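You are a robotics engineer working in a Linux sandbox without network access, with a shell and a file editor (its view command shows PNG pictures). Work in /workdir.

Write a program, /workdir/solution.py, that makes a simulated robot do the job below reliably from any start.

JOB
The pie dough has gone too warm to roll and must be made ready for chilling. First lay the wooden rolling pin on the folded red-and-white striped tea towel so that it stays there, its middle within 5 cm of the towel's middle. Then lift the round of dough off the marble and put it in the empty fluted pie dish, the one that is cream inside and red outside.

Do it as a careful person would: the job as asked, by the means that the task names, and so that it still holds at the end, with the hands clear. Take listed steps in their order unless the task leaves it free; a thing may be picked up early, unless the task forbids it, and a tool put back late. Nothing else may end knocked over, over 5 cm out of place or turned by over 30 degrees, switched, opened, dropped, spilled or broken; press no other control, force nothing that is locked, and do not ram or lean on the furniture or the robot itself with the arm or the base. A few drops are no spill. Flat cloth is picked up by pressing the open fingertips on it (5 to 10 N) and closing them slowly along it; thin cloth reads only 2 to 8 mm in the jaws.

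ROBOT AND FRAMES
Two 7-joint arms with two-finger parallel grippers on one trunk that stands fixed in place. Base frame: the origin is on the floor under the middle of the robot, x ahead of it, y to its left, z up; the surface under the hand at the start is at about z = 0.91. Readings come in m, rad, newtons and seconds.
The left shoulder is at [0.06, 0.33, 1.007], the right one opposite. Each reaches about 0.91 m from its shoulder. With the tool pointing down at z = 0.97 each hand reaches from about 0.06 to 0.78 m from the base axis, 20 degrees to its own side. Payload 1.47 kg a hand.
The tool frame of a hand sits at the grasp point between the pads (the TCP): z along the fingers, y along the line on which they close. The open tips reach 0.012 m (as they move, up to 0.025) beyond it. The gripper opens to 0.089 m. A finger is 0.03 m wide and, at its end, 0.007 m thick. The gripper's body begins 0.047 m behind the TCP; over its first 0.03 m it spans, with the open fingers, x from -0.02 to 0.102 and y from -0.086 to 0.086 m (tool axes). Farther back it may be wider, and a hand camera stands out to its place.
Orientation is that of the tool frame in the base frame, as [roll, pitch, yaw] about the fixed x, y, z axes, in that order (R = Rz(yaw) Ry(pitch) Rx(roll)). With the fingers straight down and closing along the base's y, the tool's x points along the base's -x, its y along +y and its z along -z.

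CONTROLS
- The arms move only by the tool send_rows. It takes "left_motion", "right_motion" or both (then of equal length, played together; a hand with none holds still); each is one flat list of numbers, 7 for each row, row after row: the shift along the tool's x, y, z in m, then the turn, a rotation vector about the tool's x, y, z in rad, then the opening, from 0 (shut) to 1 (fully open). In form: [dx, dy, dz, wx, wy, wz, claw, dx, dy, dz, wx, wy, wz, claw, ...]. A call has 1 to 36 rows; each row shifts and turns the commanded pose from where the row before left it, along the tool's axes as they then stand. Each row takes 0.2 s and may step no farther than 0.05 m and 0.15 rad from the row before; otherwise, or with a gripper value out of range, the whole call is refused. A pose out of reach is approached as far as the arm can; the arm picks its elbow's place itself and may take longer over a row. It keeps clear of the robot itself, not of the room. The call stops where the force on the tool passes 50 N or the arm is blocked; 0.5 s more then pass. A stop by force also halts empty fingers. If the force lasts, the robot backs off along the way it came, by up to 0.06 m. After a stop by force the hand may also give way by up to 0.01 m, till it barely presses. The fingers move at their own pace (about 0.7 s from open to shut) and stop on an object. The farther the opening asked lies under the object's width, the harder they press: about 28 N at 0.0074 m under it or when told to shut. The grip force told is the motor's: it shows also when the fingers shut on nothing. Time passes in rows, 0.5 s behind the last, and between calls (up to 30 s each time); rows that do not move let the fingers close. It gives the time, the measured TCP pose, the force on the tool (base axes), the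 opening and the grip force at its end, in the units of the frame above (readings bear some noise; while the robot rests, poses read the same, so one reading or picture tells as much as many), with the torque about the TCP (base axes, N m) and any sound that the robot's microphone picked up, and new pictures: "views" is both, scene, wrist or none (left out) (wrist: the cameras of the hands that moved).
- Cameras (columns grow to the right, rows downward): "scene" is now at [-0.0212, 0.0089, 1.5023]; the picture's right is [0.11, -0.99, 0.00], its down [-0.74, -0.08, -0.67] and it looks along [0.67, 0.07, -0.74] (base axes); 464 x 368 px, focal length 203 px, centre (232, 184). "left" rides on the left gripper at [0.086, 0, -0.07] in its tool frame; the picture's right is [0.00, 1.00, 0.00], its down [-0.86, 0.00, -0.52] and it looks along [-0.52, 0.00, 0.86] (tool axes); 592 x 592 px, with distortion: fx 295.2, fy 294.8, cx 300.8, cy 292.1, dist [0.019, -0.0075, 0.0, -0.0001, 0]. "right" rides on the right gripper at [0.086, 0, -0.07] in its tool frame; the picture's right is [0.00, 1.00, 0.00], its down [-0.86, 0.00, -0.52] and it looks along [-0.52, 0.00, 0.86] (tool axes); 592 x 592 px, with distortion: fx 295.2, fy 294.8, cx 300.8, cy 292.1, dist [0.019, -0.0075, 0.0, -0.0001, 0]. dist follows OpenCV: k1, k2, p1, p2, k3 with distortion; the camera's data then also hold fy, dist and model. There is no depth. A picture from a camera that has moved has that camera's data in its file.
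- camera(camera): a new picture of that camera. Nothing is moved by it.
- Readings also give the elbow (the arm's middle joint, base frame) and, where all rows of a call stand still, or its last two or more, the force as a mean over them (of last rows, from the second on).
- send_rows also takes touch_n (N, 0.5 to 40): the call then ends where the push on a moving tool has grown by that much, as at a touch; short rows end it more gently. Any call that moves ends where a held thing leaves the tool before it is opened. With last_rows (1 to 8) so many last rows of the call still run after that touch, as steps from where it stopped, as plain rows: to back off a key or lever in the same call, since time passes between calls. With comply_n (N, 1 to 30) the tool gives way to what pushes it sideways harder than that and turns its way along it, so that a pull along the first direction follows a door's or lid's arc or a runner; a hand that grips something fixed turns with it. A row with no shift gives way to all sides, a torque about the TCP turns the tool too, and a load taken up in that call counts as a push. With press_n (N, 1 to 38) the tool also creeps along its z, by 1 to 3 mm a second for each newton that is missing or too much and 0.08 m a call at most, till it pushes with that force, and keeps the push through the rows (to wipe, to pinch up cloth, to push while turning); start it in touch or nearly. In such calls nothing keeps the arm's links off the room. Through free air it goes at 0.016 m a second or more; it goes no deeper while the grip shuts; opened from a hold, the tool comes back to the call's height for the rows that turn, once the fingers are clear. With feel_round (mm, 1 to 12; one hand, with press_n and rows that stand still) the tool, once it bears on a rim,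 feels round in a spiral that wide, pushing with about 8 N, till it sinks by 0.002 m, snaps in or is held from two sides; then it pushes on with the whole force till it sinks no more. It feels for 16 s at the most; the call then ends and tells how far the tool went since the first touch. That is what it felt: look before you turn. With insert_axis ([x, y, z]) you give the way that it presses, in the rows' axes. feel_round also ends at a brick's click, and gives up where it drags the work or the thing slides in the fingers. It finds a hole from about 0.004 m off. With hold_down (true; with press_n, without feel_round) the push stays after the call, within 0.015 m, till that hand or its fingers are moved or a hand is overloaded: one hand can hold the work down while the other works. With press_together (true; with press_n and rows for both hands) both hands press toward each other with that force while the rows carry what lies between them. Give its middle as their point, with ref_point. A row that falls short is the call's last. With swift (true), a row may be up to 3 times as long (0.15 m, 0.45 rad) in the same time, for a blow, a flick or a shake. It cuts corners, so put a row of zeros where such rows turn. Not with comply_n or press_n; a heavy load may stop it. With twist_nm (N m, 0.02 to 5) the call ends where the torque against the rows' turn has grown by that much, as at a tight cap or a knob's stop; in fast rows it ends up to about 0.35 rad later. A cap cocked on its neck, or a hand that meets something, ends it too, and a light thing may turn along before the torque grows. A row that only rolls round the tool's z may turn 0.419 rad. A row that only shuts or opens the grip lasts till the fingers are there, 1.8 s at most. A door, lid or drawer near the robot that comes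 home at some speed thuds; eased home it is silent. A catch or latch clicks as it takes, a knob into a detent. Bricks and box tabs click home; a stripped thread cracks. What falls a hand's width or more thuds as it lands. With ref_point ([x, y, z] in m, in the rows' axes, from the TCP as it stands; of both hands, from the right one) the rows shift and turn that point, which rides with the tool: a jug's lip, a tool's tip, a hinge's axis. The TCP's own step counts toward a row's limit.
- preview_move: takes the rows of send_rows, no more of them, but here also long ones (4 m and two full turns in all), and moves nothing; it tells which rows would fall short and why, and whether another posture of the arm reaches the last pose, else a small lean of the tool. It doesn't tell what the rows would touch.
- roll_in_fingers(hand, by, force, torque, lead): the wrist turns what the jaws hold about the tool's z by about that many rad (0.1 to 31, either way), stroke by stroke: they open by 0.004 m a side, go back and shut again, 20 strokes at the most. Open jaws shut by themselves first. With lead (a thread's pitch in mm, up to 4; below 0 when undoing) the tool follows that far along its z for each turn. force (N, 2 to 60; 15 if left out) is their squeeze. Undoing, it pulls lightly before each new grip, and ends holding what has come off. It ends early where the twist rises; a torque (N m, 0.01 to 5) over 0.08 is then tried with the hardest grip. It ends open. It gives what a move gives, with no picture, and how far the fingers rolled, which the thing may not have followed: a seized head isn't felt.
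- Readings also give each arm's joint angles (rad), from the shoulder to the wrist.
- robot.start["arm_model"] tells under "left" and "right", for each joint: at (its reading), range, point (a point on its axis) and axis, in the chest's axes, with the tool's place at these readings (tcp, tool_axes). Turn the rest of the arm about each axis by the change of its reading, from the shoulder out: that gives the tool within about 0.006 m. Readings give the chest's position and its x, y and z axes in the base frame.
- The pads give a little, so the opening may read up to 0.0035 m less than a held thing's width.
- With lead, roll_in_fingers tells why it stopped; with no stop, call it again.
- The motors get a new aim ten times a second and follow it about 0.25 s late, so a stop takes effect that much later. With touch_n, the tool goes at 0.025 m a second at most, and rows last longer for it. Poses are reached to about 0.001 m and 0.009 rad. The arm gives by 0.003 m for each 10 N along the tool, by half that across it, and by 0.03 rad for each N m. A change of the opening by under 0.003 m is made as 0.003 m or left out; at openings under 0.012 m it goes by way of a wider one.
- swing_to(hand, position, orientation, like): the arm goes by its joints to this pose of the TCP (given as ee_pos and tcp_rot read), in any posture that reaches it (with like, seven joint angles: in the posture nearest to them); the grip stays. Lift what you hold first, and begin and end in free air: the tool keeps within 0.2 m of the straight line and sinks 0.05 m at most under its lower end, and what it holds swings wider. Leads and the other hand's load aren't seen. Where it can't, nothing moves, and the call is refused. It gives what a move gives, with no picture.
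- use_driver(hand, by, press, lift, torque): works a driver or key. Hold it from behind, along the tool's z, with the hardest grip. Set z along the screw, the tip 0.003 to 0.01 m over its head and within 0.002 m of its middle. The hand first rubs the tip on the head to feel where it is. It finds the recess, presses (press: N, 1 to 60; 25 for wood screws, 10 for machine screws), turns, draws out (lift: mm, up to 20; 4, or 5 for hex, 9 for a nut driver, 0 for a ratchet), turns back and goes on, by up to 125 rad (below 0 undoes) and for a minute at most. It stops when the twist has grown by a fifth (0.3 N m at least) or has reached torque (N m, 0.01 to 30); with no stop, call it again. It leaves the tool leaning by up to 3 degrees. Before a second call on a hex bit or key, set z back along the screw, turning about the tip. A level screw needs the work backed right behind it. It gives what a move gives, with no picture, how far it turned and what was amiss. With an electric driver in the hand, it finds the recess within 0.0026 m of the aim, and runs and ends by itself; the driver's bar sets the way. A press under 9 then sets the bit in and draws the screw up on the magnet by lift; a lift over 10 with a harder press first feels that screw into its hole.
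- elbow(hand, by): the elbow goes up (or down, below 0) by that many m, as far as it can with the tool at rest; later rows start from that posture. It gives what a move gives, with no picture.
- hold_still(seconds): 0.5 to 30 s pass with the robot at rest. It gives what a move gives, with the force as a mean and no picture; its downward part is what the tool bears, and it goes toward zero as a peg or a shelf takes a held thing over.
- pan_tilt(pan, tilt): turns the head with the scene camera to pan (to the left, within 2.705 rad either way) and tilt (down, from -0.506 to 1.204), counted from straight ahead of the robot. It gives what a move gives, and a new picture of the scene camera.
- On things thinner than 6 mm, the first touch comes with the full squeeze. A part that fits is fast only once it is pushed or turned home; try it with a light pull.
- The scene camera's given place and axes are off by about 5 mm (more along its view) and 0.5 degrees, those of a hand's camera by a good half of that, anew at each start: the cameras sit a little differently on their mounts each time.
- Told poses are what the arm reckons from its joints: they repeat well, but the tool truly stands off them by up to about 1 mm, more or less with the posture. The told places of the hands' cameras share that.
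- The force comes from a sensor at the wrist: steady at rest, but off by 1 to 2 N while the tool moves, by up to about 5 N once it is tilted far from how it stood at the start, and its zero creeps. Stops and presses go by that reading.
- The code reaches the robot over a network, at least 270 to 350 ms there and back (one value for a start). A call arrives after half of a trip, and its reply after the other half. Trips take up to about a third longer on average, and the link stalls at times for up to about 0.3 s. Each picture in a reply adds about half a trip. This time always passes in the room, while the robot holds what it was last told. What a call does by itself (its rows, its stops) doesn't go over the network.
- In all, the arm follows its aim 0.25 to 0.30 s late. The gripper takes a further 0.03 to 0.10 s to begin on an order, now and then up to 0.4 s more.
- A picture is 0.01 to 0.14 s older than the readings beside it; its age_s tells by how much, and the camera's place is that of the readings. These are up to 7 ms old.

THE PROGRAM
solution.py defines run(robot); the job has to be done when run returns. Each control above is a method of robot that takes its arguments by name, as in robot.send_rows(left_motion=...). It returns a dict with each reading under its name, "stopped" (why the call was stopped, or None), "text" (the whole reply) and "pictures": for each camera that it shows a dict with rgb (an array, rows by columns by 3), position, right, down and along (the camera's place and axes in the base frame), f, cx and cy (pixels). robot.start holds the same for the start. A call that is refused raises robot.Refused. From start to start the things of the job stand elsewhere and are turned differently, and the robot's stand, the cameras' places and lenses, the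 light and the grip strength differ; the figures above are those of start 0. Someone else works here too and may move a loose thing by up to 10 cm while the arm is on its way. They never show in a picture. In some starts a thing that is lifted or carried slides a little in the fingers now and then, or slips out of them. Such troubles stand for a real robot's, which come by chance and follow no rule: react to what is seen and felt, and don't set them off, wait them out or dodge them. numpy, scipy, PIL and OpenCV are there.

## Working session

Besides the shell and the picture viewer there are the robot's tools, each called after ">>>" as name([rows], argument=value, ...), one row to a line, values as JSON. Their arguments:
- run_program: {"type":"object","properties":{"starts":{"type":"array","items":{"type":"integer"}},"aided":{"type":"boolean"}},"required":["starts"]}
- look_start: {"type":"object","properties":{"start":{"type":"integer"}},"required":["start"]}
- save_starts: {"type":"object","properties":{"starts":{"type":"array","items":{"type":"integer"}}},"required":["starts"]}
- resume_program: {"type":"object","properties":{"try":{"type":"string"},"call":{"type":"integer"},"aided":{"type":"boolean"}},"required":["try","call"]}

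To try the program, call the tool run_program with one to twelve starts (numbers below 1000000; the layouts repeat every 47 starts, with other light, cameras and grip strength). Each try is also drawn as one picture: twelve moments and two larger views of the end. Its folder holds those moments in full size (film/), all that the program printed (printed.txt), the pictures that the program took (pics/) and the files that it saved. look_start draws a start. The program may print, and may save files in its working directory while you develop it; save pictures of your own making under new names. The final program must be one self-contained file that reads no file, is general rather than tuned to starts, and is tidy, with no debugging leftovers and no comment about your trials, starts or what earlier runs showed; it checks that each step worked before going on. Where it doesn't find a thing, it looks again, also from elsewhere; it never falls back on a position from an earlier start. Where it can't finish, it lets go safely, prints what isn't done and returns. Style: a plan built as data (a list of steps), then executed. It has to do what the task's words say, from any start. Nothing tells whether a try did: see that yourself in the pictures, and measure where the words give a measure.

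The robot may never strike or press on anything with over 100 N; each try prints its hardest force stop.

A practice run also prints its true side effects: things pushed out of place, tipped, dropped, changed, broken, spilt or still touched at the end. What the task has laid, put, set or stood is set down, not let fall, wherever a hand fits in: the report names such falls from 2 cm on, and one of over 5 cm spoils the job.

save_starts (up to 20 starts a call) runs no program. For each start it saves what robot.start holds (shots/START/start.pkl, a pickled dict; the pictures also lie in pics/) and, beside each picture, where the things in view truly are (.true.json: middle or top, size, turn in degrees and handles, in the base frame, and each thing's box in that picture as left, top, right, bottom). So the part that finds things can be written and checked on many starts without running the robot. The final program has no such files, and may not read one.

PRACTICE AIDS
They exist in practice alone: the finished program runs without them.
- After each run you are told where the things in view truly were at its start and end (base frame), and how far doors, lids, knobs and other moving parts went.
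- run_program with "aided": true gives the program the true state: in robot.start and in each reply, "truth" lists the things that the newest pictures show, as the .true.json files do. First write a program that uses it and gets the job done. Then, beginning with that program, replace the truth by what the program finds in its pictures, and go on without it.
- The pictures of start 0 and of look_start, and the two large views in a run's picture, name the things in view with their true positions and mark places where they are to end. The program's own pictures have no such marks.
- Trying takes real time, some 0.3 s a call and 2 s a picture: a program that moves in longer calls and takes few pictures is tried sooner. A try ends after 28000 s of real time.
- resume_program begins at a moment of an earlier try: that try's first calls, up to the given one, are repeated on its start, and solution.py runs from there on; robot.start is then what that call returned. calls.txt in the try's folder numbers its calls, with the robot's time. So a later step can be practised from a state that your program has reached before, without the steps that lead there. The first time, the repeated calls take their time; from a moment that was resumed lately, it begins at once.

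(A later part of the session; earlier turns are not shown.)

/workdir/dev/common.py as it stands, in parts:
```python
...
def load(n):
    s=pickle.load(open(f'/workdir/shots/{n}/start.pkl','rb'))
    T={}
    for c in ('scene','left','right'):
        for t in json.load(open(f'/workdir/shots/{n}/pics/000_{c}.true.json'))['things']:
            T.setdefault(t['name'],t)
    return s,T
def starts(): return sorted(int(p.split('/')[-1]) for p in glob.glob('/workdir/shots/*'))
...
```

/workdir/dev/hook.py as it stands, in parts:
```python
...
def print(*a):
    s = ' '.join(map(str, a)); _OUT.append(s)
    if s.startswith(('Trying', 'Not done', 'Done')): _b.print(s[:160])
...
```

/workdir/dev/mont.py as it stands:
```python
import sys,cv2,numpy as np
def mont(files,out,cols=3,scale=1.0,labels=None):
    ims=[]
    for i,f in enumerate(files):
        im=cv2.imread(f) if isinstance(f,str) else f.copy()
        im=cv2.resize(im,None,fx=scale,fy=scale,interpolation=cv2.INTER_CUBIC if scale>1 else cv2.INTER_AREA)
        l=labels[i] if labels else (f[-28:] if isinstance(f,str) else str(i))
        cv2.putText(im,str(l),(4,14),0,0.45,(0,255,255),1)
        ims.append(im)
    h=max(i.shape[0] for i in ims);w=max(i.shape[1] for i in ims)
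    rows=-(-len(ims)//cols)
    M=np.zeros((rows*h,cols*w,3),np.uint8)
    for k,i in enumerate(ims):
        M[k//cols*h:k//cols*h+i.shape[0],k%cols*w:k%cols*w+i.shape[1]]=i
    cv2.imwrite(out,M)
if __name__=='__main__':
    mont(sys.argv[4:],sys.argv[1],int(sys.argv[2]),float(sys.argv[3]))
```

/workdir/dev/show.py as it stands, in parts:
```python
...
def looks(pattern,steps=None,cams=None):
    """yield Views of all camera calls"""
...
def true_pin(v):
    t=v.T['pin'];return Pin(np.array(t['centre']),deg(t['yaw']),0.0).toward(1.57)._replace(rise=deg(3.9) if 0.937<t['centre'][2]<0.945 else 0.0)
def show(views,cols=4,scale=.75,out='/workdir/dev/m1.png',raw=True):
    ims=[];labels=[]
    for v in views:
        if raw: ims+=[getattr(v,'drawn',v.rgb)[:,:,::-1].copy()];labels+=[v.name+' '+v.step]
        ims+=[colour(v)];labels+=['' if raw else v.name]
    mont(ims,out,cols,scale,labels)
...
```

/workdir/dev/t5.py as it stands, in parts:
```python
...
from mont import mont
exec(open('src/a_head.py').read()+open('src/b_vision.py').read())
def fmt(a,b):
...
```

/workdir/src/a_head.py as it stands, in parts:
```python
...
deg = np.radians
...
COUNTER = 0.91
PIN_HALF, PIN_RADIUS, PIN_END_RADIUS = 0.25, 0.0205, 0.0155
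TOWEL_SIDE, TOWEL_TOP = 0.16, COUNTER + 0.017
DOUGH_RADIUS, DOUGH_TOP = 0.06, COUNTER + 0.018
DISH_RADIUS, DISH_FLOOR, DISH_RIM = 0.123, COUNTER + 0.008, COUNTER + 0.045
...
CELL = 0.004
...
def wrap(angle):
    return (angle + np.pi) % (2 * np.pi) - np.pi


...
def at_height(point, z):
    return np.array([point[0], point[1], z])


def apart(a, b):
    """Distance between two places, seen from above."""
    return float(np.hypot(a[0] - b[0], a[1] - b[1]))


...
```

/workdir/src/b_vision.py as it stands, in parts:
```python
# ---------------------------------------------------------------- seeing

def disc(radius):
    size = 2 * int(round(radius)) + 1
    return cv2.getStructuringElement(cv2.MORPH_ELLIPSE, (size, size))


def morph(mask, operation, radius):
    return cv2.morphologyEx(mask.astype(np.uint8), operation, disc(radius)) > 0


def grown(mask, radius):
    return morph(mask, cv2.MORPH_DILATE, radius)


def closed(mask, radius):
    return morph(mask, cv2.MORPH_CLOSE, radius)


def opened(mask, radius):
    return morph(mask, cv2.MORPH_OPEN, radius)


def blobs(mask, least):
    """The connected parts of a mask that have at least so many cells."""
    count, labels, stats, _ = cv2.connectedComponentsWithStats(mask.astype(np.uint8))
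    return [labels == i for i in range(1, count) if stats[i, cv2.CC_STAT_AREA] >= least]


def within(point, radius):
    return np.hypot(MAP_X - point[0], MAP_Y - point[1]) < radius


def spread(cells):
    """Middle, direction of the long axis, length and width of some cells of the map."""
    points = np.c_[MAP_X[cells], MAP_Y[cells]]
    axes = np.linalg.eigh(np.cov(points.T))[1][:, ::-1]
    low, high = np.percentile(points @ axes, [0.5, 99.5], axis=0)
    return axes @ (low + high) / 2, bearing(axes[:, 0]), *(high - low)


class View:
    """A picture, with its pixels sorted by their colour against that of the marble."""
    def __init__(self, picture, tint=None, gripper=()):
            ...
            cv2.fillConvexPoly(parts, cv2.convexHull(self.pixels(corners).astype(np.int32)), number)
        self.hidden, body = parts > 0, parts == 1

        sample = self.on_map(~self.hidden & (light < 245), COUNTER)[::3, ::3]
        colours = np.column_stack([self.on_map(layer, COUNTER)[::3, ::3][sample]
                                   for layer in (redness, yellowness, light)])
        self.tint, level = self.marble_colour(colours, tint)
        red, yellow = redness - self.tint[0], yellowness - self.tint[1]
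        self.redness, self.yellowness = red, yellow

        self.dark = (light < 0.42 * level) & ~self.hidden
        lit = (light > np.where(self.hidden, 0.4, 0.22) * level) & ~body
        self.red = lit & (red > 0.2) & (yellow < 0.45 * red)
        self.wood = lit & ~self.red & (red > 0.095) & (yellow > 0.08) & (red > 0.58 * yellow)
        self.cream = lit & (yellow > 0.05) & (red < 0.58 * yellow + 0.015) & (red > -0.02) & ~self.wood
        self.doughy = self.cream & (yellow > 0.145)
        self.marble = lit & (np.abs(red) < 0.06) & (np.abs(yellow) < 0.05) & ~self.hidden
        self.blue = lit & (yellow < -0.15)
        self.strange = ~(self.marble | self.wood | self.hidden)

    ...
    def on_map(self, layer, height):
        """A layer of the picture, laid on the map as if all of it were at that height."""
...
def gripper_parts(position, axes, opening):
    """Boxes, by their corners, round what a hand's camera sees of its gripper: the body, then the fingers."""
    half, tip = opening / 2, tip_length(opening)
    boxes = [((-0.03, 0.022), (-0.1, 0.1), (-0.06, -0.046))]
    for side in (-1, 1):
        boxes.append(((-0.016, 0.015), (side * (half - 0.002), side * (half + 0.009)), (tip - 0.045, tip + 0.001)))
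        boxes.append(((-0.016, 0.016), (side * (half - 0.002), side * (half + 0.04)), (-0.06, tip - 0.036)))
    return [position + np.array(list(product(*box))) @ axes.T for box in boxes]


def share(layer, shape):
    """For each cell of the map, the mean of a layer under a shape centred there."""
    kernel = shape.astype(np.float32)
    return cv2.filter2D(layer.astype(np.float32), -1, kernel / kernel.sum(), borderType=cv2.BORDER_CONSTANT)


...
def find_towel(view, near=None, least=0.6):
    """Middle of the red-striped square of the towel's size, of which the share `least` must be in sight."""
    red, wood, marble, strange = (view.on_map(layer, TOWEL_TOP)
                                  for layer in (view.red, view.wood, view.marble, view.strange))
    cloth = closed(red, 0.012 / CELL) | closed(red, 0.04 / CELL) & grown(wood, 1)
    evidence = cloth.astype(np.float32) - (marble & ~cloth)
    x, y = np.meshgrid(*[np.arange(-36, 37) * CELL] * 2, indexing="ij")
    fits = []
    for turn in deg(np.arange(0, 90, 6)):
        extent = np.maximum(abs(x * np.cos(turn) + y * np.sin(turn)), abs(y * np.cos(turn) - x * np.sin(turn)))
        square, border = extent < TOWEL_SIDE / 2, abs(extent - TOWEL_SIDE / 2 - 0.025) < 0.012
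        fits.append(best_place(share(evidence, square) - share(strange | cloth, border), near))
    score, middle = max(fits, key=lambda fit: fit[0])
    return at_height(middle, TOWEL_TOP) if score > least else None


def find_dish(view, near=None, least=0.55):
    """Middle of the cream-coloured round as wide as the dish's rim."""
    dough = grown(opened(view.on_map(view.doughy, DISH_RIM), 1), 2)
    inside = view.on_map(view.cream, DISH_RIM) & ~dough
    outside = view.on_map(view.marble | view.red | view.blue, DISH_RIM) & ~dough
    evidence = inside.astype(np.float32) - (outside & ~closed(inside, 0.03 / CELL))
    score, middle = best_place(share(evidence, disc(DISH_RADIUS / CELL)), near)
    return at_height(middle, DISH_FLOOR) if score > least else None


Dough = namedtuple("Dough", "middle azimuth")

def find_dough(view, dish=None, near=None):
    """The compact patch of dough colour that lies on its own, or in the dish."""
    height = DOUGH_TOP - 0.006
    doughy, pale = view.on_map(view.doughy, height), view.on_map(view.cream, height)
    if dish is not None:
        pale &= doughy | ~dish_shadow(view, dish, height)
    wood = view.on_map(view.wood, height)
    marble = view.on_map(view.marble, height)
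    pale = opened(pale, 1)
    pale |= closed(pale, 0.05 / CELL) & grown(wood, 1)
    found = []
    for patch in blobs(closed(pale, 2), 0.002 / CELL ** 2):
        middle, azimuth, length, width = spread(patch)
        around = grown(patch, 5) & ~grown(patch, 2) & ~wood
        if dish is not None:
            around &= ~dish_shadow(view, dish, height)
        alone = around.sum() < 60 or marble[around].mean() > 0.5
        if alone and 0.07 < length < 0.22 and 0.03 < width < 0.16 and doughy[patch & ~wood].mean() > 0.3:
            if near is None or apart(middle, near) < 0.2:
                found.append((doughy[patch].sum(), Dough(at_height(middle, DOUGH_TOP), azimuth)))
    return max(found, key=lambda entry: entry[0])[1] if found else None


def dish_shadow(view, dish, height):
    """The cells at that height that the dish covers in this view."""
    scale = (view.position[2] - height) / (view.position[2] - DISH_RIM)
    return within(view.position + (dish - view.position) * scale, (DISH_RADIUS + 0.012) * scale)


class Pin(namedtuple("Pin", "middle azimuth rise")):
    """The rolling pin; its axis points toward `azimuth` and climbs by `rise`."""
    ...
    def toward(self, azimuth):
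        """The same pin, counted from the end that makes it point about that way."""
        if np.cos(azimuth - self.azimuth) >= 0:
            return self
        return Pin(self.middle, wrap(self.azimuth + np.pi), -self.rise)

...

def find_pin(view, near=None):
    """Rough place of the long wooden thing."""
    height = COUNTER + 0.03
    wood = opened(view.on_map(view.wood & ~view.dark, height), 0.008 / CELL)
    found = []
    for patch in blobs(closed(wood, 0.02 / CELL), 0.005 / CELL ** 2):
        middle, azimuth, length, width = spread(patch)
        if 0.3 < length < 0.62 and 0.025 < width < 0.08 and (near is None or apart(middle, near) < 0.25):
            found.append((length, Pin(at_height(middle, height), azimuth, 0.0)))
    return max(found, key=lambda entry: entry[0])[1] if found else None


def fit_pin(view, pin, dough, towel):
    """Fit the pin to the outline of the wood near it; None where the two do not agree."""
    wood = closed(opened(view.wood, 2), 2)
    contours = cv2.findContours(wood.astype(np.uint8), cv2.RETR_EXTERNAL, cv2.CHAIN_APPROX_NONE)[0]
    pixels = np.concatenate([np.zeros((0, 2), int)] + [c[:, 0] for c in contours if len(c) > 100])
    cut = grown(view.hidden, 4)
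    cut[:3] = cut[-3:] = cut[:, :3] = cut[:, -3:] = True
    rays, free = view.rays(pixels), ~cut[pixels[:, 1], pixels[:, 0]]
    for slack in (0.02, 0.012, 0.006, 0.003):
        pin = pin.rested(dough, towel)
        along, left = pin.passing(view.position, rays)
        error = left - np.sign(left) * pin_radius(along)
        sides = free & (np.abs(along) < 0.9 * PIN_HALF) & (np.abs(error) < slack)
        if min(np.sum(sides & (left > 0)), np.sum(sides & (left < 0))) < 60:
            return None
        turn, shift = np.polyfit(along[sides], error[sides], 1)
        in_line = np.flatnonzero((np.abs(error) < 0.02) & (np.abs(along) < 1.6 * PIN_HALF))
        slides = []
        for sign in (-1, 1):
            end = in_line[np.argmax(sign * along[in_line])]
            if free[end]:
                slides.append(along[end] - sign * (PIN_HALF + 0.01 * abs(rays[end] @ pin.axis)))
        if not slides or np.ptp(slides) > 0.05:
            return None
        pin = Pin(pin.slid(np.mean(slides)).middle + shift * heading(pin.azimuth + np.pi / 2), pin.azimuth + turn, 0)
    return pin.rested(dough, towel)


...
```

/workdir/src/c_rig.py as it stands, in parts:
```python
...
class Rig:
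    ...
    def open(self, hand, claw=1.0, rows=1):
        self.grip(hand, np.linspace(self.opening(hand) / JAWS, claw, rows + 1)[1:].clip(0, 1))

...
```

View /workdir/dev/m1.png

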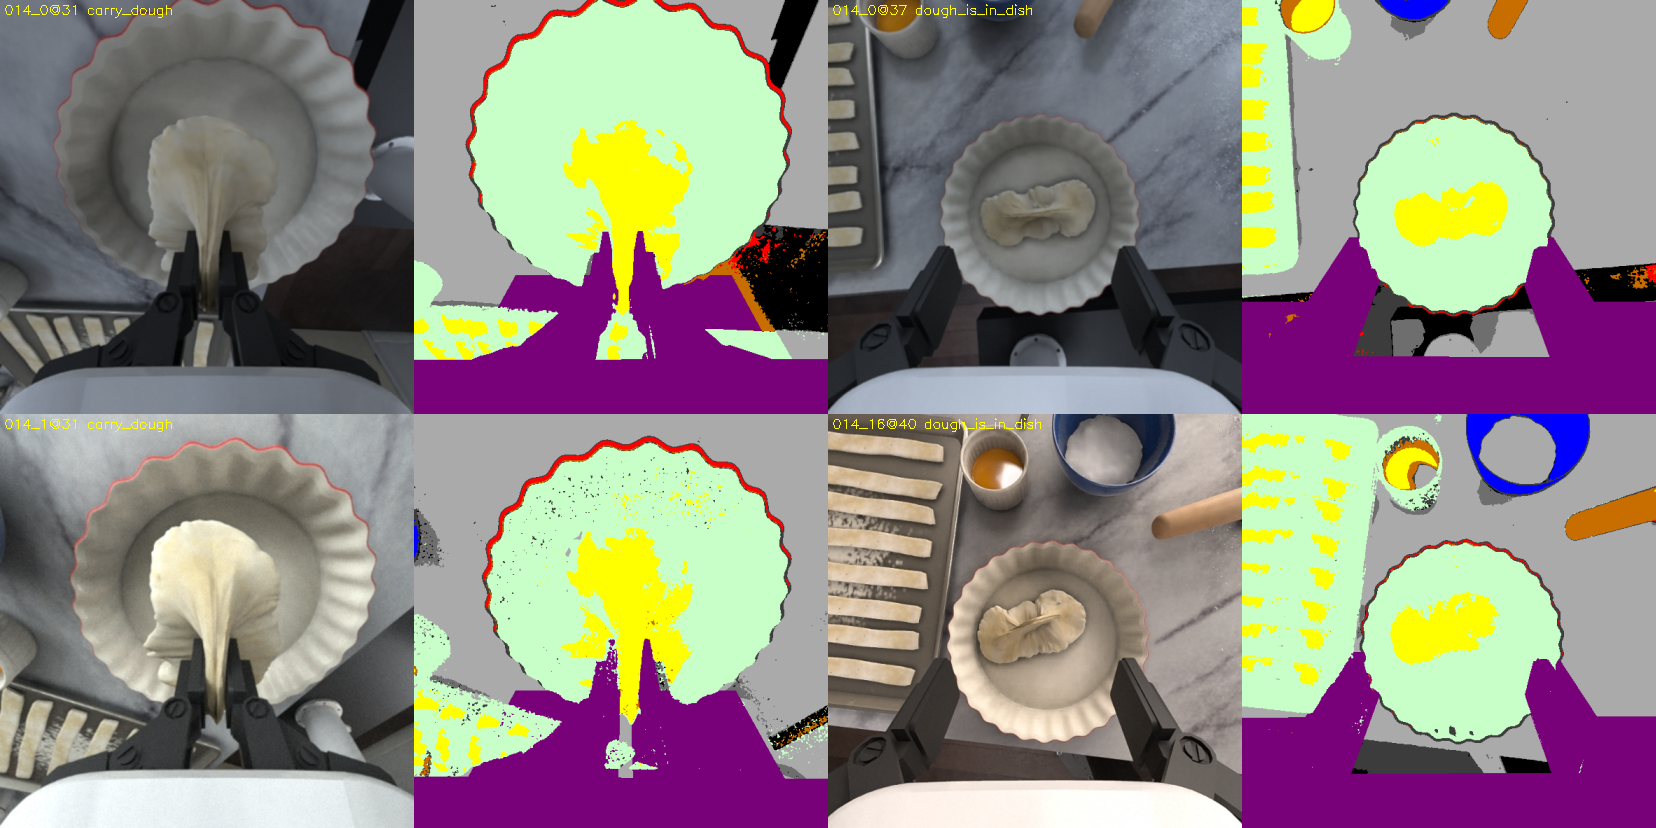

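```bash
cd /workdir && python3 - <<'EOF'
import re
p='src/b_vision.py';s=open(p).read()
s=s.replace("boxes = [((-0.03, 0.022), (-0.1, 0.1), (-0.06, -0.046))]","boxes = [((-0.03, 0.022), (-0.1, 0.1), (-0.06, -0.042))]")
s=s.replace("""        self.redness, self.yellowness = red, yellow
""","")
s=s.replace("""        self.doughy = self.cream & (yellow > 0.145)
""","""        self.doughy = self.cream & (yellow > 0.145) & (yellow < 0.4)
        self.glare = self.cream & (light > 240)  # so bright, wood and dough look alike
""")
s=s.replace("self.strange = ~(self.marble | self.wood | self.hidden)","self.strange = ~(self.marble | self.wood & ~self.dark | self.hidden)")
a=s.index("def find_dough(");b=s.index("def dish_shadow(")
s=s[:a]+'''def find_dough(view, dish=None, near=None):
    """The round patch of dough colour that lies on its own, under the pin or in the dish."""
    height = DOUGH_TOP - 0.006
    doughy, pale, wood, marble, strange = (view.on_map(layer, height) for layer in
                                           (view.doughy, view.cream, view.wood & ~view.dark, view.marble, view.strange))
    if dish is not None:
        bare = dish_shadow(view, dish, height) & ~doughy
        pale, marble, strange = pale & ~bare, marble | bare, strange & ~bare
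    pale = opened(closed(pale, 1), 2)
    covered = closed(pale, 0.05 / CELL) & grown(wood, 2)
    evidence = 0.5 * pale + 0.5 * (pale & doughy) + 0.5 * (covered & ~pale) - 0.5 * (marble & ~pale)
    ring = disc(0.11 / CELL) > np.pad(disc(0.11 / CELL - 6), 6)
    score, middle = best_place(share(evidence, disc(0.05 / CELL)) - share(strange, ring), near)
    patch = (pale | covered) & within(middle, 0.1)
    if score < 0.2 or doughy[patch & pale].mean() < 0.3:
        return None
    patch = max(blobs(closed(patch, 3), 1), key=np.count_nonzero)
    middle, azimuth, _, _ = spread(patch)
    d = Dough(at_height(middle, DOUGH_TOP), azimuth); SC.append(score)
    return d


'''+s[b:]
a=s.index("def find_pin(");b=s.index("def fit_pin(")
s=s[:a]+'''def find_pin(view, near=None):
    """Rough place of the wooden bar of the pin's length."""
    height = COUNTER + 0.03
    wood, glare, marble, strange = (view.on_map(layer, height) for layer in
                                    (view.wood & ~view.dark, view.glare, view.marble, view.strange))
    evidence = wood + 0.5 * glare - 0.5 * (marble | strange & ~glare)
    fits = []
    for azimuth in deg(np.arange(0, 180, 4)):
        along, across = turned_grid(azimuth, PIN_HALF)
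        bar, flanks = (along < PIN_HALF) & (across < 0.014), (along < PIN_HALF) & (abs(across - 0.07) < 0.01)
        fits.append((*best_place(share(evidence, bar) - share(wood | strange, flanks) / 2, near), azimuth))
    score, middle, azimuth = max(fits, key=lambda fit: fit[0]); SC.append(score)
    return Pin(at_height(middle, height), azimuth, 0.0) if score > 0.3 else None


'''+s[b:]
s=s.replace('''    x, y = np.meshgrid(*[np.arange(-36, 37) * CELL] * 2, indexing="ij")
    fits = []
    for turn in deg(np.arange(0, 90, 6)):
        extent = np.maximum(abs(x * np.cos(turn) + y * np.sin(turn)), abs(y * np.cos(turn) - x * np.sin(turn)))
''','''    fits = []
    for azimuth in deg(np.arange(0, 90, 6)):
        extent = np.maximum(*turned_grid(azimuth, TOWEL_SIDE))
''')
s=s.replace('''def share(layer, shape):''','''def turned_grid(azimuth, radius):
    """For a square of cells, how far each is from the middle along `azimuth` and across it."""
    count = int(radius / CELL) + 2
    x, y = np.mgrid[-count:count + 1, -count:count + 1] * CELL
    return abs(x * np.cos(azimuth) + y * np.sin(azimuth)), abs(y * np.cos(azimuth) - x * np.sin(azimuth))


def share(layer, shape):''')
s=s.replace("    score, middle = max(fits, key=lambda fit: fit[0])\n","    score, middle = max(fits, key=lambda fit: fit[0]); SC.append(score)\n")
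s=s.replace("    score, middle = best_place(share(evidence, disc(DISH_RADIUS / CELL)), near)\n","    score, middle = best_place(share(evidence, disc(DISH_RADIUS / CELL)), near); SC.append(score)\n")
s=s.replace("wood = closed(opened(view.wood, 2), 2)\n    contours","wood = closed(opened(view.wood | view.glare & grown(view.wood, 20), 2), 2)\n    contours")
s=s.replace("cut = grown(view.hidden, 4)","cut = grown(view.hidden, 8)")
s=s.replace("# ---------------------------------------------------------------- seeing\n","# ---------------------------------------------------------------- seeing\nSC = []\n")
open(p,'w').write(s)
EOF
cat > dev/t8.py <<'EOF'
from show import *
from multiprocessing import Pool
cv2.setNumThreads(1)
pat=sys.argv[1];only=sys.argv[2].split(',') if len(sys.argv)>2 else None
def err(e,c): return None if e is None else np.round(1000*(getattr(e,'middle',e)-c)).astype(int)[:2]
_bp=best_place;SCORES=[]
def best_place(*a):
    r=_bp(*a);SCORES.append(r[0]);return r
def shot_views(n):
    s,T=load(n);p=s['pictures']['scene'];v=View(p);v.rgb=p['rgb'];v.T={k.split()[-1]:t for k,t in T.items() if k in('rolling pin','folded tea towel','pie dough','pie dish')}
    v.C={k:np.array(t['centre']) for k,t in v.T.items()};v.cam='scene';v.step='shot';v.name='s%d'%n
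    return [v] if len(v.C)==4 else []
def work(src):
    R=[]
    def rec(key,v,e,c,tol):
        d=err(e,c);R.append((key,v.name,d,d is None or np.hypot(*d[:2])>tol,max(SCORES,default=0)));SCORES.clear();return e
    for v in (shot_views(src) if isinstance(src,int) else looks(src,only)):
        C=v.C;near={k:c+np.array([.012,-.012,0]) for k,c in C.items()}
        dishT=at_height(C['dish'],DISH_FLOOR);SCORES.clear()
        if v.cam=='scene':
            stage='S' if v.step=='shot' else '0' if apart(C['pin'],C['towel'])>.1 else '1' if apart(C['dough'],C['dish'])>.1 else '2'
            dish=rec('scene%s dish'%stage,v,find_dish(v),C['dish'],40)
            rec('scene%s towel'%stage,v,find_towel(v,least=0.35),C['towel'],45)
            rec('scene%s dough'%stage,v,find_dough(v,dish),C['dough'],55);rec('scene%s pin'%stage,v,find_pin(v),C['pin'],60)
        elif v.step in ('size_up_pin','pin_is_laid','reach_for_pin'):
            if v.step=='pin_is_laid': rec(v.step+' towel',v,find_towel(v,near['towel'],0.35),C['towel'],12)
            if v.step=='size_up_pin': rec(v.step+' dough',v,find_dough(v,dishT),C['dough'],12)
            g=find_pin(v,near['pin']) if v.step!='reach_for_pin' else true_pin(v)._replace(middle=C['pin']+[.005,.005,0])
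            p=g and fit_pin(v,g,Dough(C['dough'],0),C['towel'])
            rec(v.step+' pin',v,p,C['pin'],12)
            if p: R.append((v.step+' az,rise',v.name,np.round([np.degrees(wrap(p.toward(1.57).azimuth-true_pin(v).azimuth)),np.degrees(p.toward(1.57).rise)],1),False,0))
        elif v.step=='size_up_towel': rec(v.step,v,find_towel(v,near['towel']),C['towel'],10)
        elif v.step=='size_up_dish': rec(v.step,v,find_dish(v,near['dish']),C['dish'],10)
        elif v.step=='carry_pin': rec(v.step+' towel',v,find_towel(v,near['towel'],0.2),C['towel'],18)
        elif v.step in ('size_up_dough','reach_for_dough'): rec(v.step+' dough',v,find_dough(v,dishT,near['dough']),C['dough'],8)
        elif v.step=='carry_dough': rec(v.step+' dish',v,find_dish(v,near['dish'],.25),C['dish'],15)
        elif v.step=='dough_is_in_dish':
            dish=rec(v.step+' dish',v,find_dish(v,near['dish'],.4),C['dish'],12);rec(v.step+' dough',v,find_dough(v,dish,dish),C['dough'],15)
    return R
if __name__=='__main__':
    srcs=[]
    for p in pat.split(','):
        srcs+=starts() if p=='shots' else [r.split('/')[-1] for r in sorted(glob.glob('/workdir/runs/'+p))]
    S={}
    for R in Pool(os.cpu_count()).map(work,srcs):
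        for k,*e in R: S.setdefault(k,[]).append(e)
    for k in sorted(S):
        good=np.array([e[1] for e in S[k] if not e[2]],float);sc=[e[3] for e in S[k] if not e[2]]
        print('%-22s n%3d'%(k,len(S[k])),*(['mean',good.mean(0).round(0),'max',np.abs(good).max(0),'score %.2f..%.2f'%(min(sc),np.median(sc))] if len(good) else []),' '.join('%s%s(%.2f)'%(n,d if d is not None else '-',s) for n,d,b,s in S[k] if b))
EOF
sed -i 's/; SC.append(score)//; /^SC = \[\]/d' src/b_vision.py
python3 - <<'EOF'
p='/workdir/src/b_vision.py';s=open(p).read()
s=s.replace("""    d = Dough(at_height(middle, DOUGH_TOP), azimuth)
    return d
""","""    return Dough(at_height(middle, DOUGH_TOP), azimuth)
""")
open(p,'w').write(s)
EOF
nproc; cd dev; time python3 t8.py '014*,shots'
```

```text
2
carry_dough dish       n  6 mean [-1.  1.] max [2. 4.] score 0.00..0.00 
carry_pin towel        n  6 mean [-6.  0.] max [11. 13.] score 0.00..0.00 
dough_is_in_dish dish  n  6 mean [-0.  1.] max [4. 5.] score 0.00..0.00 
dough_is_in_dish dough n  6 mean [-1.  3.] max [4. 6.] score 0.00..0.00 
pin_is_laid az,rise    n  6 mean [0. 0.] max [0.5 0. ] score 0.00..0.00 
pin_is_laid pin        n  6 mean [1. 1.] max [4. 2.] score 0.00..0.00 
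pin_is_laid towel      n  6 mean [-0.  1.] max [4. 4.] score 0.00..0.00 
reach_for_dough dough  n  6 mean [-1.  1.] max [3. 3.] score 0.00..0.00 
reach_for_pin az,rise  n  6 mean [0. 4.] max [0.8 3.9] score 0.00..0.00 
reach_for_pin pin      n  6 mean [0. 2.] max [3. 9.] score 0.00..0.00 
scene0 dish            n  6 mean [11.  5.] max [29. 14.] score 0.00..0.00 
scene0 dough           n  6 mean [-29.   7.] max [36. 18.] score 0.00..0.00 
scene0 pin             n  6 mean [10.  3.] max [27. 13.] score 0.00..0.00 
scene0 towel           n  6 mean [-10.   3.] max [24. 16.] score 0.00..0.00 
scene1 dish            n  7 mean [12.  7.] max [29. 16.] score 0.00..0.00 
scene1 dough           n  7 mean [ 5. -1.] max [21. 10.] score 0.00..0.00 
scene1 pin             n  7 mean [20. -2.] max [47. 17.] score 0.00..0.00 
scene1 towel           n  7 mean [-13.   2.] max [26. 16.] score 0.00..0.00 014_16@22[-600  495](0.00) 014_16@25[-598  496](0.00)
scene2 dish            n  1 mean [15. 17.] max [15. 17.] score 0.00..0.00 
scene2 dough           n  1 mean [28. 29.] max [28. 29.] score 0.00..0.00 
scene2 pin             n  1 mean [24.  0.] max [24.  0.] score 0.00..0.00 
scene2 towel           n  1 014_16@38[-597  486](0.00)
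sceneS dish            n 29 mean [6. 5.] max [28. 16.] score 0.00..0.00 s11[ 63 307](0.00)
sceneS dough           n 29 mean [-33.   5.] max [46. 16.] score 0.00..0.00 s0[-160  800](0.00) s3[-158  815](0.00) s6[-160  806](0.00) s8[-145  811](0.00) s11[149 775](0.00) s12[-145  840](0.00) s13[-156  816](0.00) s28[-132  812](0.00)
sceneS pin             n 29 mean [5. 5.] max [20. 20.] score 0.00..0.00 
sceneS towel           n 29 mean [-13.   3.] max [34. 18.] score 0.00..0.00 s2-(0.00) s3-(0.00) s4[-661  744](0.00) s8[-652  682](0.00) s28[-653  718](0.00)
size_up_dough dough    n  6 mean [-0.  0.] max [3. 4.] score 0.00..0.00 
size_up_pin az,rise    n  6 mean [0. 4.] max [0.8 3.8] score 0.00..0.00 
size_up_pin dough      n  6 mean [-0. -2.] max [4. 9.] score 0.00..0.00 
size_up_pin pin        n  6 mean [-0. -1.] max [2. 5.] score 0.00..0.00 
real	0m17.834s
user	0m34.691s
sys	0m0.385s
```

```bash
cd /workdir/dev && sed -i 's/^def shot_views/import show as _s;_s.best_place=best_place\ndef shot_views/' t8.py && python3 t8.py '014*,shots' | cut -c1-330; cat > t9.py <<'EOF'
from t8 import *
show([v for n in map(int,sys.argv[1].split(',')) for v in shot_views(n)],4,1.0)
EOF
python3 t9.py 0,11,4,28
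```

```text
carry_dough dish       n  6 mean [-1.  1.] max [2. 4.] score 0.51..0.60 
carry_pin towel        n  6 mean [-6.  0.] max [11. 13.] score 0.38..0.41 
dough_is_in_dish dish  n  6 mean [-0.  1.] max [4. 5.] score 0.67..0.72 
dough_is_in_dish dough n  6 mean [-1.  3.] max [4. 6.] score 0.65..0.69 
pin_is_laid az,rise    n  6 mean [0. 0.] max [0.5 0. ] score 0.00..0.00 
pin_is_laid pin        n  6 mean [1. 1.] max [4. 2.] score 0.79..0.84 
pin_is_laid towel      n  6 mean [-0.  1.] max [4. 4.] score 0.79..0.83 
reach_for_dough dough  n  6 mean [-1.  1.] max [3. 3.] score 0.91..0.91 
reach_for_pin az,rise  n  6 mean [0. 4.] max [0.8 3.9] score 0.00..0.00 
reach_for_pin pin      n  6 mean [0. 2.] max [3. 9.] score 0.00..0.00 
scene0 dish            n  6 mean [11.  5.] max [29. 14.] score 0.93..0.95 
scene0 dough           n  6 mean [-29.   7.] max [36. 18.] score 0.43..0.47 
scene0 pin             n  6 mean [10.  3.] max [27. 13.] score 0.87..0.93 
scene0 towel           n  6 mean [-10.   3.] max [24. 16.] score 0.72..0.86 
scene1 dish            n  7 mean [12.  7.] max [29. 16.] score 0.93..0.95 
scene1 dough           n  7 mean [ 5. -1.] max [21. 10.] score 0.86..0.89 
scene1 pin             n  7 mean [20. -2.] max [47. 17.] score 0.86..0.90 
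scene1 towel           n  7 mean [-13.   2.] max [26. 16.] score 0.40..0.60 014_16@22[-600  495](0.38) 014_16@25[-598  496](0.44)
scene2 dish            n  1 mean [15. 17.] max [15. 17.] score 0.68..0.68 
scene2 dough           n  1 mean [28. 29.] max [28. 29.] score 0.94..0.94 
scene2 pin             n  1 mean [24.  0.] max [24.  0.] score 0.91..0.91 
scene2 towel           n  1 014_16@38[-597  486](0.36)
sceneS dish            n 29 mean [6. 5.] max [28. 16.] score 0.78..0.95 s11[ 63 307](0.59)
sceneS dough           n 29 mean [-33.   5.] max [46. 16.] score 0.32..0.48 s0[-160  800](0.49) s3[-158  815](0.49) s6[-160  806](0.51) s8[-145  811](0.52) s11[149 775](0.58) s12[-145  840](0.38) s13[-156  816](0.54) s28[-132  812](0.52)
sceneS pin             n 29 mean [5. 5.] max [20. 20.] score 0.73..0.93 
sceneS towel           n 29 mean [-13.   3.] max [34. 18.] score 0.48..0.81 s2-(0.28) s3-(0.30) s4[-661  744](0.51) s8[-652  682](0.49) s28[-653  718](0.48)
size_up_dough dough    n  6 mean [-0.  0.] max [3. 4.] score 0.91..0.91 
size_up_pin az,rise    n  6 mean [0. 4.] max [0.8 3.8] score 0.00..0.00 
size_up_pin dough      n  6 mean [-0. -2.] max [4. 9.] score 0.57..0.60 
size_up_pin pin        n  6 mean [-0. -1.] max [2. 5.] score 0.94..0.95 
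```

View /workdir/dev/m1.png

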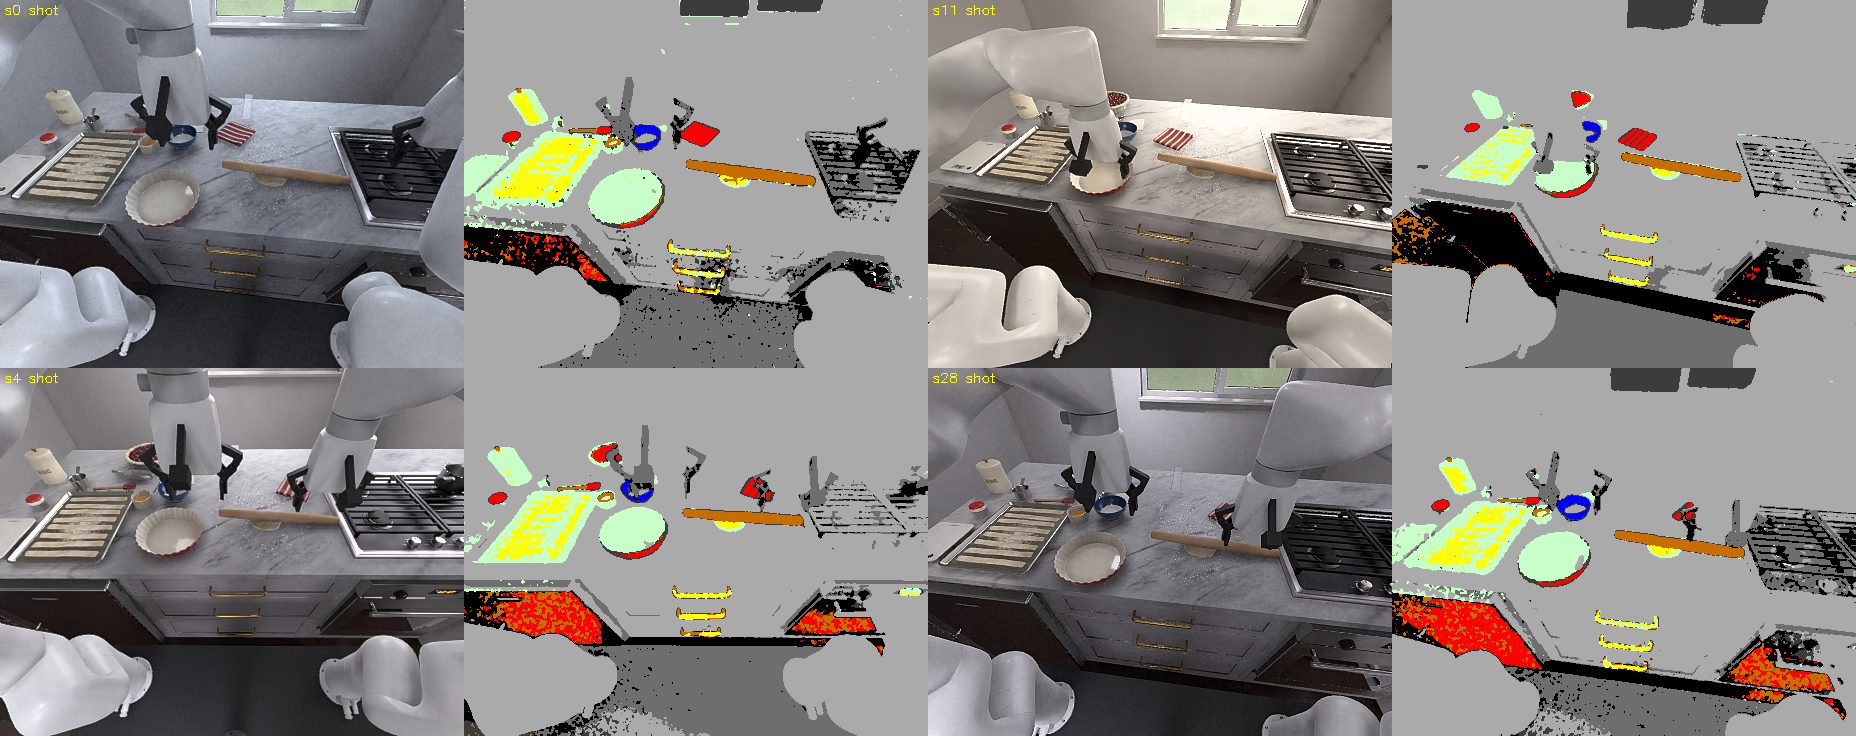

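```bash
cd /workdir && python3 - <<'EOF'
p='src/b_vision.py';s=open(p).read()
s=s.replace('''def morph(mask''','''def ring(radius, width):
    return disc(radius) > np.pad(disc(radius - width), width)


def morph(mask''',1)
s=s.replace('''    ring = disc(0.11 / CELL) > np.pad(disc(0.11 / CELL - 6), 6)
    score, middle = best_place(share(evidence, disc(0.05 / CELL)) - share(strange, ring), near)
''','''    score, middle = best_place(share(evidence, disc(0.05 / CELL)) - 3 * share(pale, ring(0.11 / CELL, 6)), near)
''')
s=s.replace('''    doughy, pale, wood, marble, strange = (view.on_map(layer, height) for layer in
                                           (view.doughy, view.cream, view.wood & ~view.dark, view.marble, view.strange))
''','''    doughy, pale, wood, marble = (view.on_map(layer, height)
                                  for layer in (view.doughy, view.cream, view.wood, view.marble))
''')
s=s.replace("pale, marble, strange = pale & ~bare, marble | bare, strange & ~bare","pale, marble = pale & ~bare, marble | bare")
s=s.replace('''    score, middle = best_place(share(evidence, disc(DISH_RADIUS / CELL)), near)
''','''    beyond = share(inside | dough, ring((DISH_RADIUS + 0.028) / CELL, 4))
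    score, middle = best_place(share(evidence, disc(DISH_RADIUS / CELL)) - beyond / 2, near)
''')
s=s.replace('''        self.dark = (light < 0.42 * level) & ~self.hidden
        lit = (light > np.where(self.hidden, 0.4, 0.22) * level) & ~body
        self.red = lit & (red > 0.2) & (yellow < 0.45 * red)
        self.wood = lit & ~self.red & (red > 0.095)''','''        self.dark = (light < 0.42 * level) & ~self.hidden
        gloom = opened(closed(light < 0.5 * level, 1), 0.04 * self.focal[0] / (self.position[2] - COUNTER))
        lit = (light > np.where(self.hidden, 0.4, 0.22) * level) & ~body
        self.red = lit & ~gloom & (red > 0.2) & (yellow < 0.45 * red)
        self.wood = lit & ~gloom & ~self.red & (red > 0.095)''')
s=s.replace("self.strange = ~(self.marble | self.wood & ~self.dark | self.hidden)","self.strange = ~(self.marble | self.wood | self.hidden)")
s=s.replace("""    wood, glare, marble, strange = (view.on_map(layer, height) for layer in
                                    (view.wood & ~view.dark, view.glare, view.marble, view.strange))""","""    wood, glare, marble, strange = (view.on_map(layer, height)
                                    for layer in (view.wood, view.glare, view.marble, view.strange))""")
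open(p,'w').write(s)
EOF
cd dev; time python3 t8.py '014*,shots' | cut -c1-330
```

```text
carry_dough dish       n  6 mean [-1.  1.] max [2. 4.] score 0.51..0.59 
carry_pin towel        n  6 mean [-6.  0.] max [11. 13.] score 0.38..0.41 
dough_is_in_dish dish  n  6 mean [-0.  0.] max [4. 1.] score 0.66..0.72 
dough_is_in_dish dough n  6 mean [-2.  3.] max [4. 6.] score 0.46..0.70 
pin_is_laid az,rise    n  6 mean [0. 0.] max [0.5 0. ] score 0.00..0.00 
pin_is_laid pin        n  6 mean [1. 1.] max [4. 2.] score 0.79..0.84 
pin_is_laid towel      n  6 mean [-0.  1.] max [4. 4.] score 0.79..0.83 
reach_for_dough dough  n  6 mean [-1.  1.] max [3. 3.] score 0.91..0.92 
reach_for_pin az,rise  n  6 mean [0. 4.] max [0.8 3.9] score 0.00..0.00 
reach_for_pin pin      n  6 mean [0. 2.] max [3. 9.] score 0.00..0.00 
scene0 dish            n  6 mean [11.  4.] max [29. 12.] score 0.81..0.95 
scene0 dough           n  6 mean [-29.   7.] max [36. 18.] score 0.48..0.53 
scene0 pin             n  6 mean [10.  3.] max [27. 13.] score 0.87..0.93 
scene0 towel           n  6 mean [-10.   3.] max [24. 16.] score 0.72..0.86 
scene1 dish            n  7 mean [12.  6.] max [31. 15.] score 0.81..0.95 
scene1 dough           n  7 mean [ 5. -1.] max [21. 10.] score 0.89..0.94 
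scene1 pin             n  7 mean [20. -2.] max [47. 17.] score 0.86..0.90 
scene1 towel           n  7 mean [-13.   2.] max [26. 16.] score 0.40..0.60 014_16@22-(0.30) 014_16@25-(0.31)
scene2 dish            n  1 014_16@38-(0.55)
scene2 dough           n  1 014_16@38-(0.03)
scene2 pin             n  1 mean [24.  0.] max [24.  0.] score 0.91..0.91 
scene2 towel           n  1 mean [-3.  3.] max [3. 3.] score 0.35..0.35 
sceneS dish            n 29 mean [6. 4.] max [28. 16.] score 0.78..0.94 s11-(0.36)
sceneS dough           n 29 mean [-33.   4.] max [46. 16.] score 0.30..0.52 
sceneS pin             n 29 mean [5. 5.] max [21. 19.] score 0.77..0.93 
sceneS towel           n 29 mean [-12.   3.] max [34. 18.] score 0.42..0.81 s2-(0.28) s3-(0.30) s4-(0.08) s28-(0.00)
size_up_dough dough    n  6 mean [-0.  0.] max [3. 4.] score 0.91..0.93 
size_up_pin az,rise    n  6 mean [0. 4.] max [0.8 3.8] score 0.00..0.00 
size_up_pin dough      n  6 mean [-0. -2.] max [4. 9.] score 0.58..0.61 
size_up_pin pin        n  6 mean [-0. -1.] max [2. 5.] score 0.95..0.95 
real	0m20.224s
user	0m37.727s
sys	0m0.307s
```

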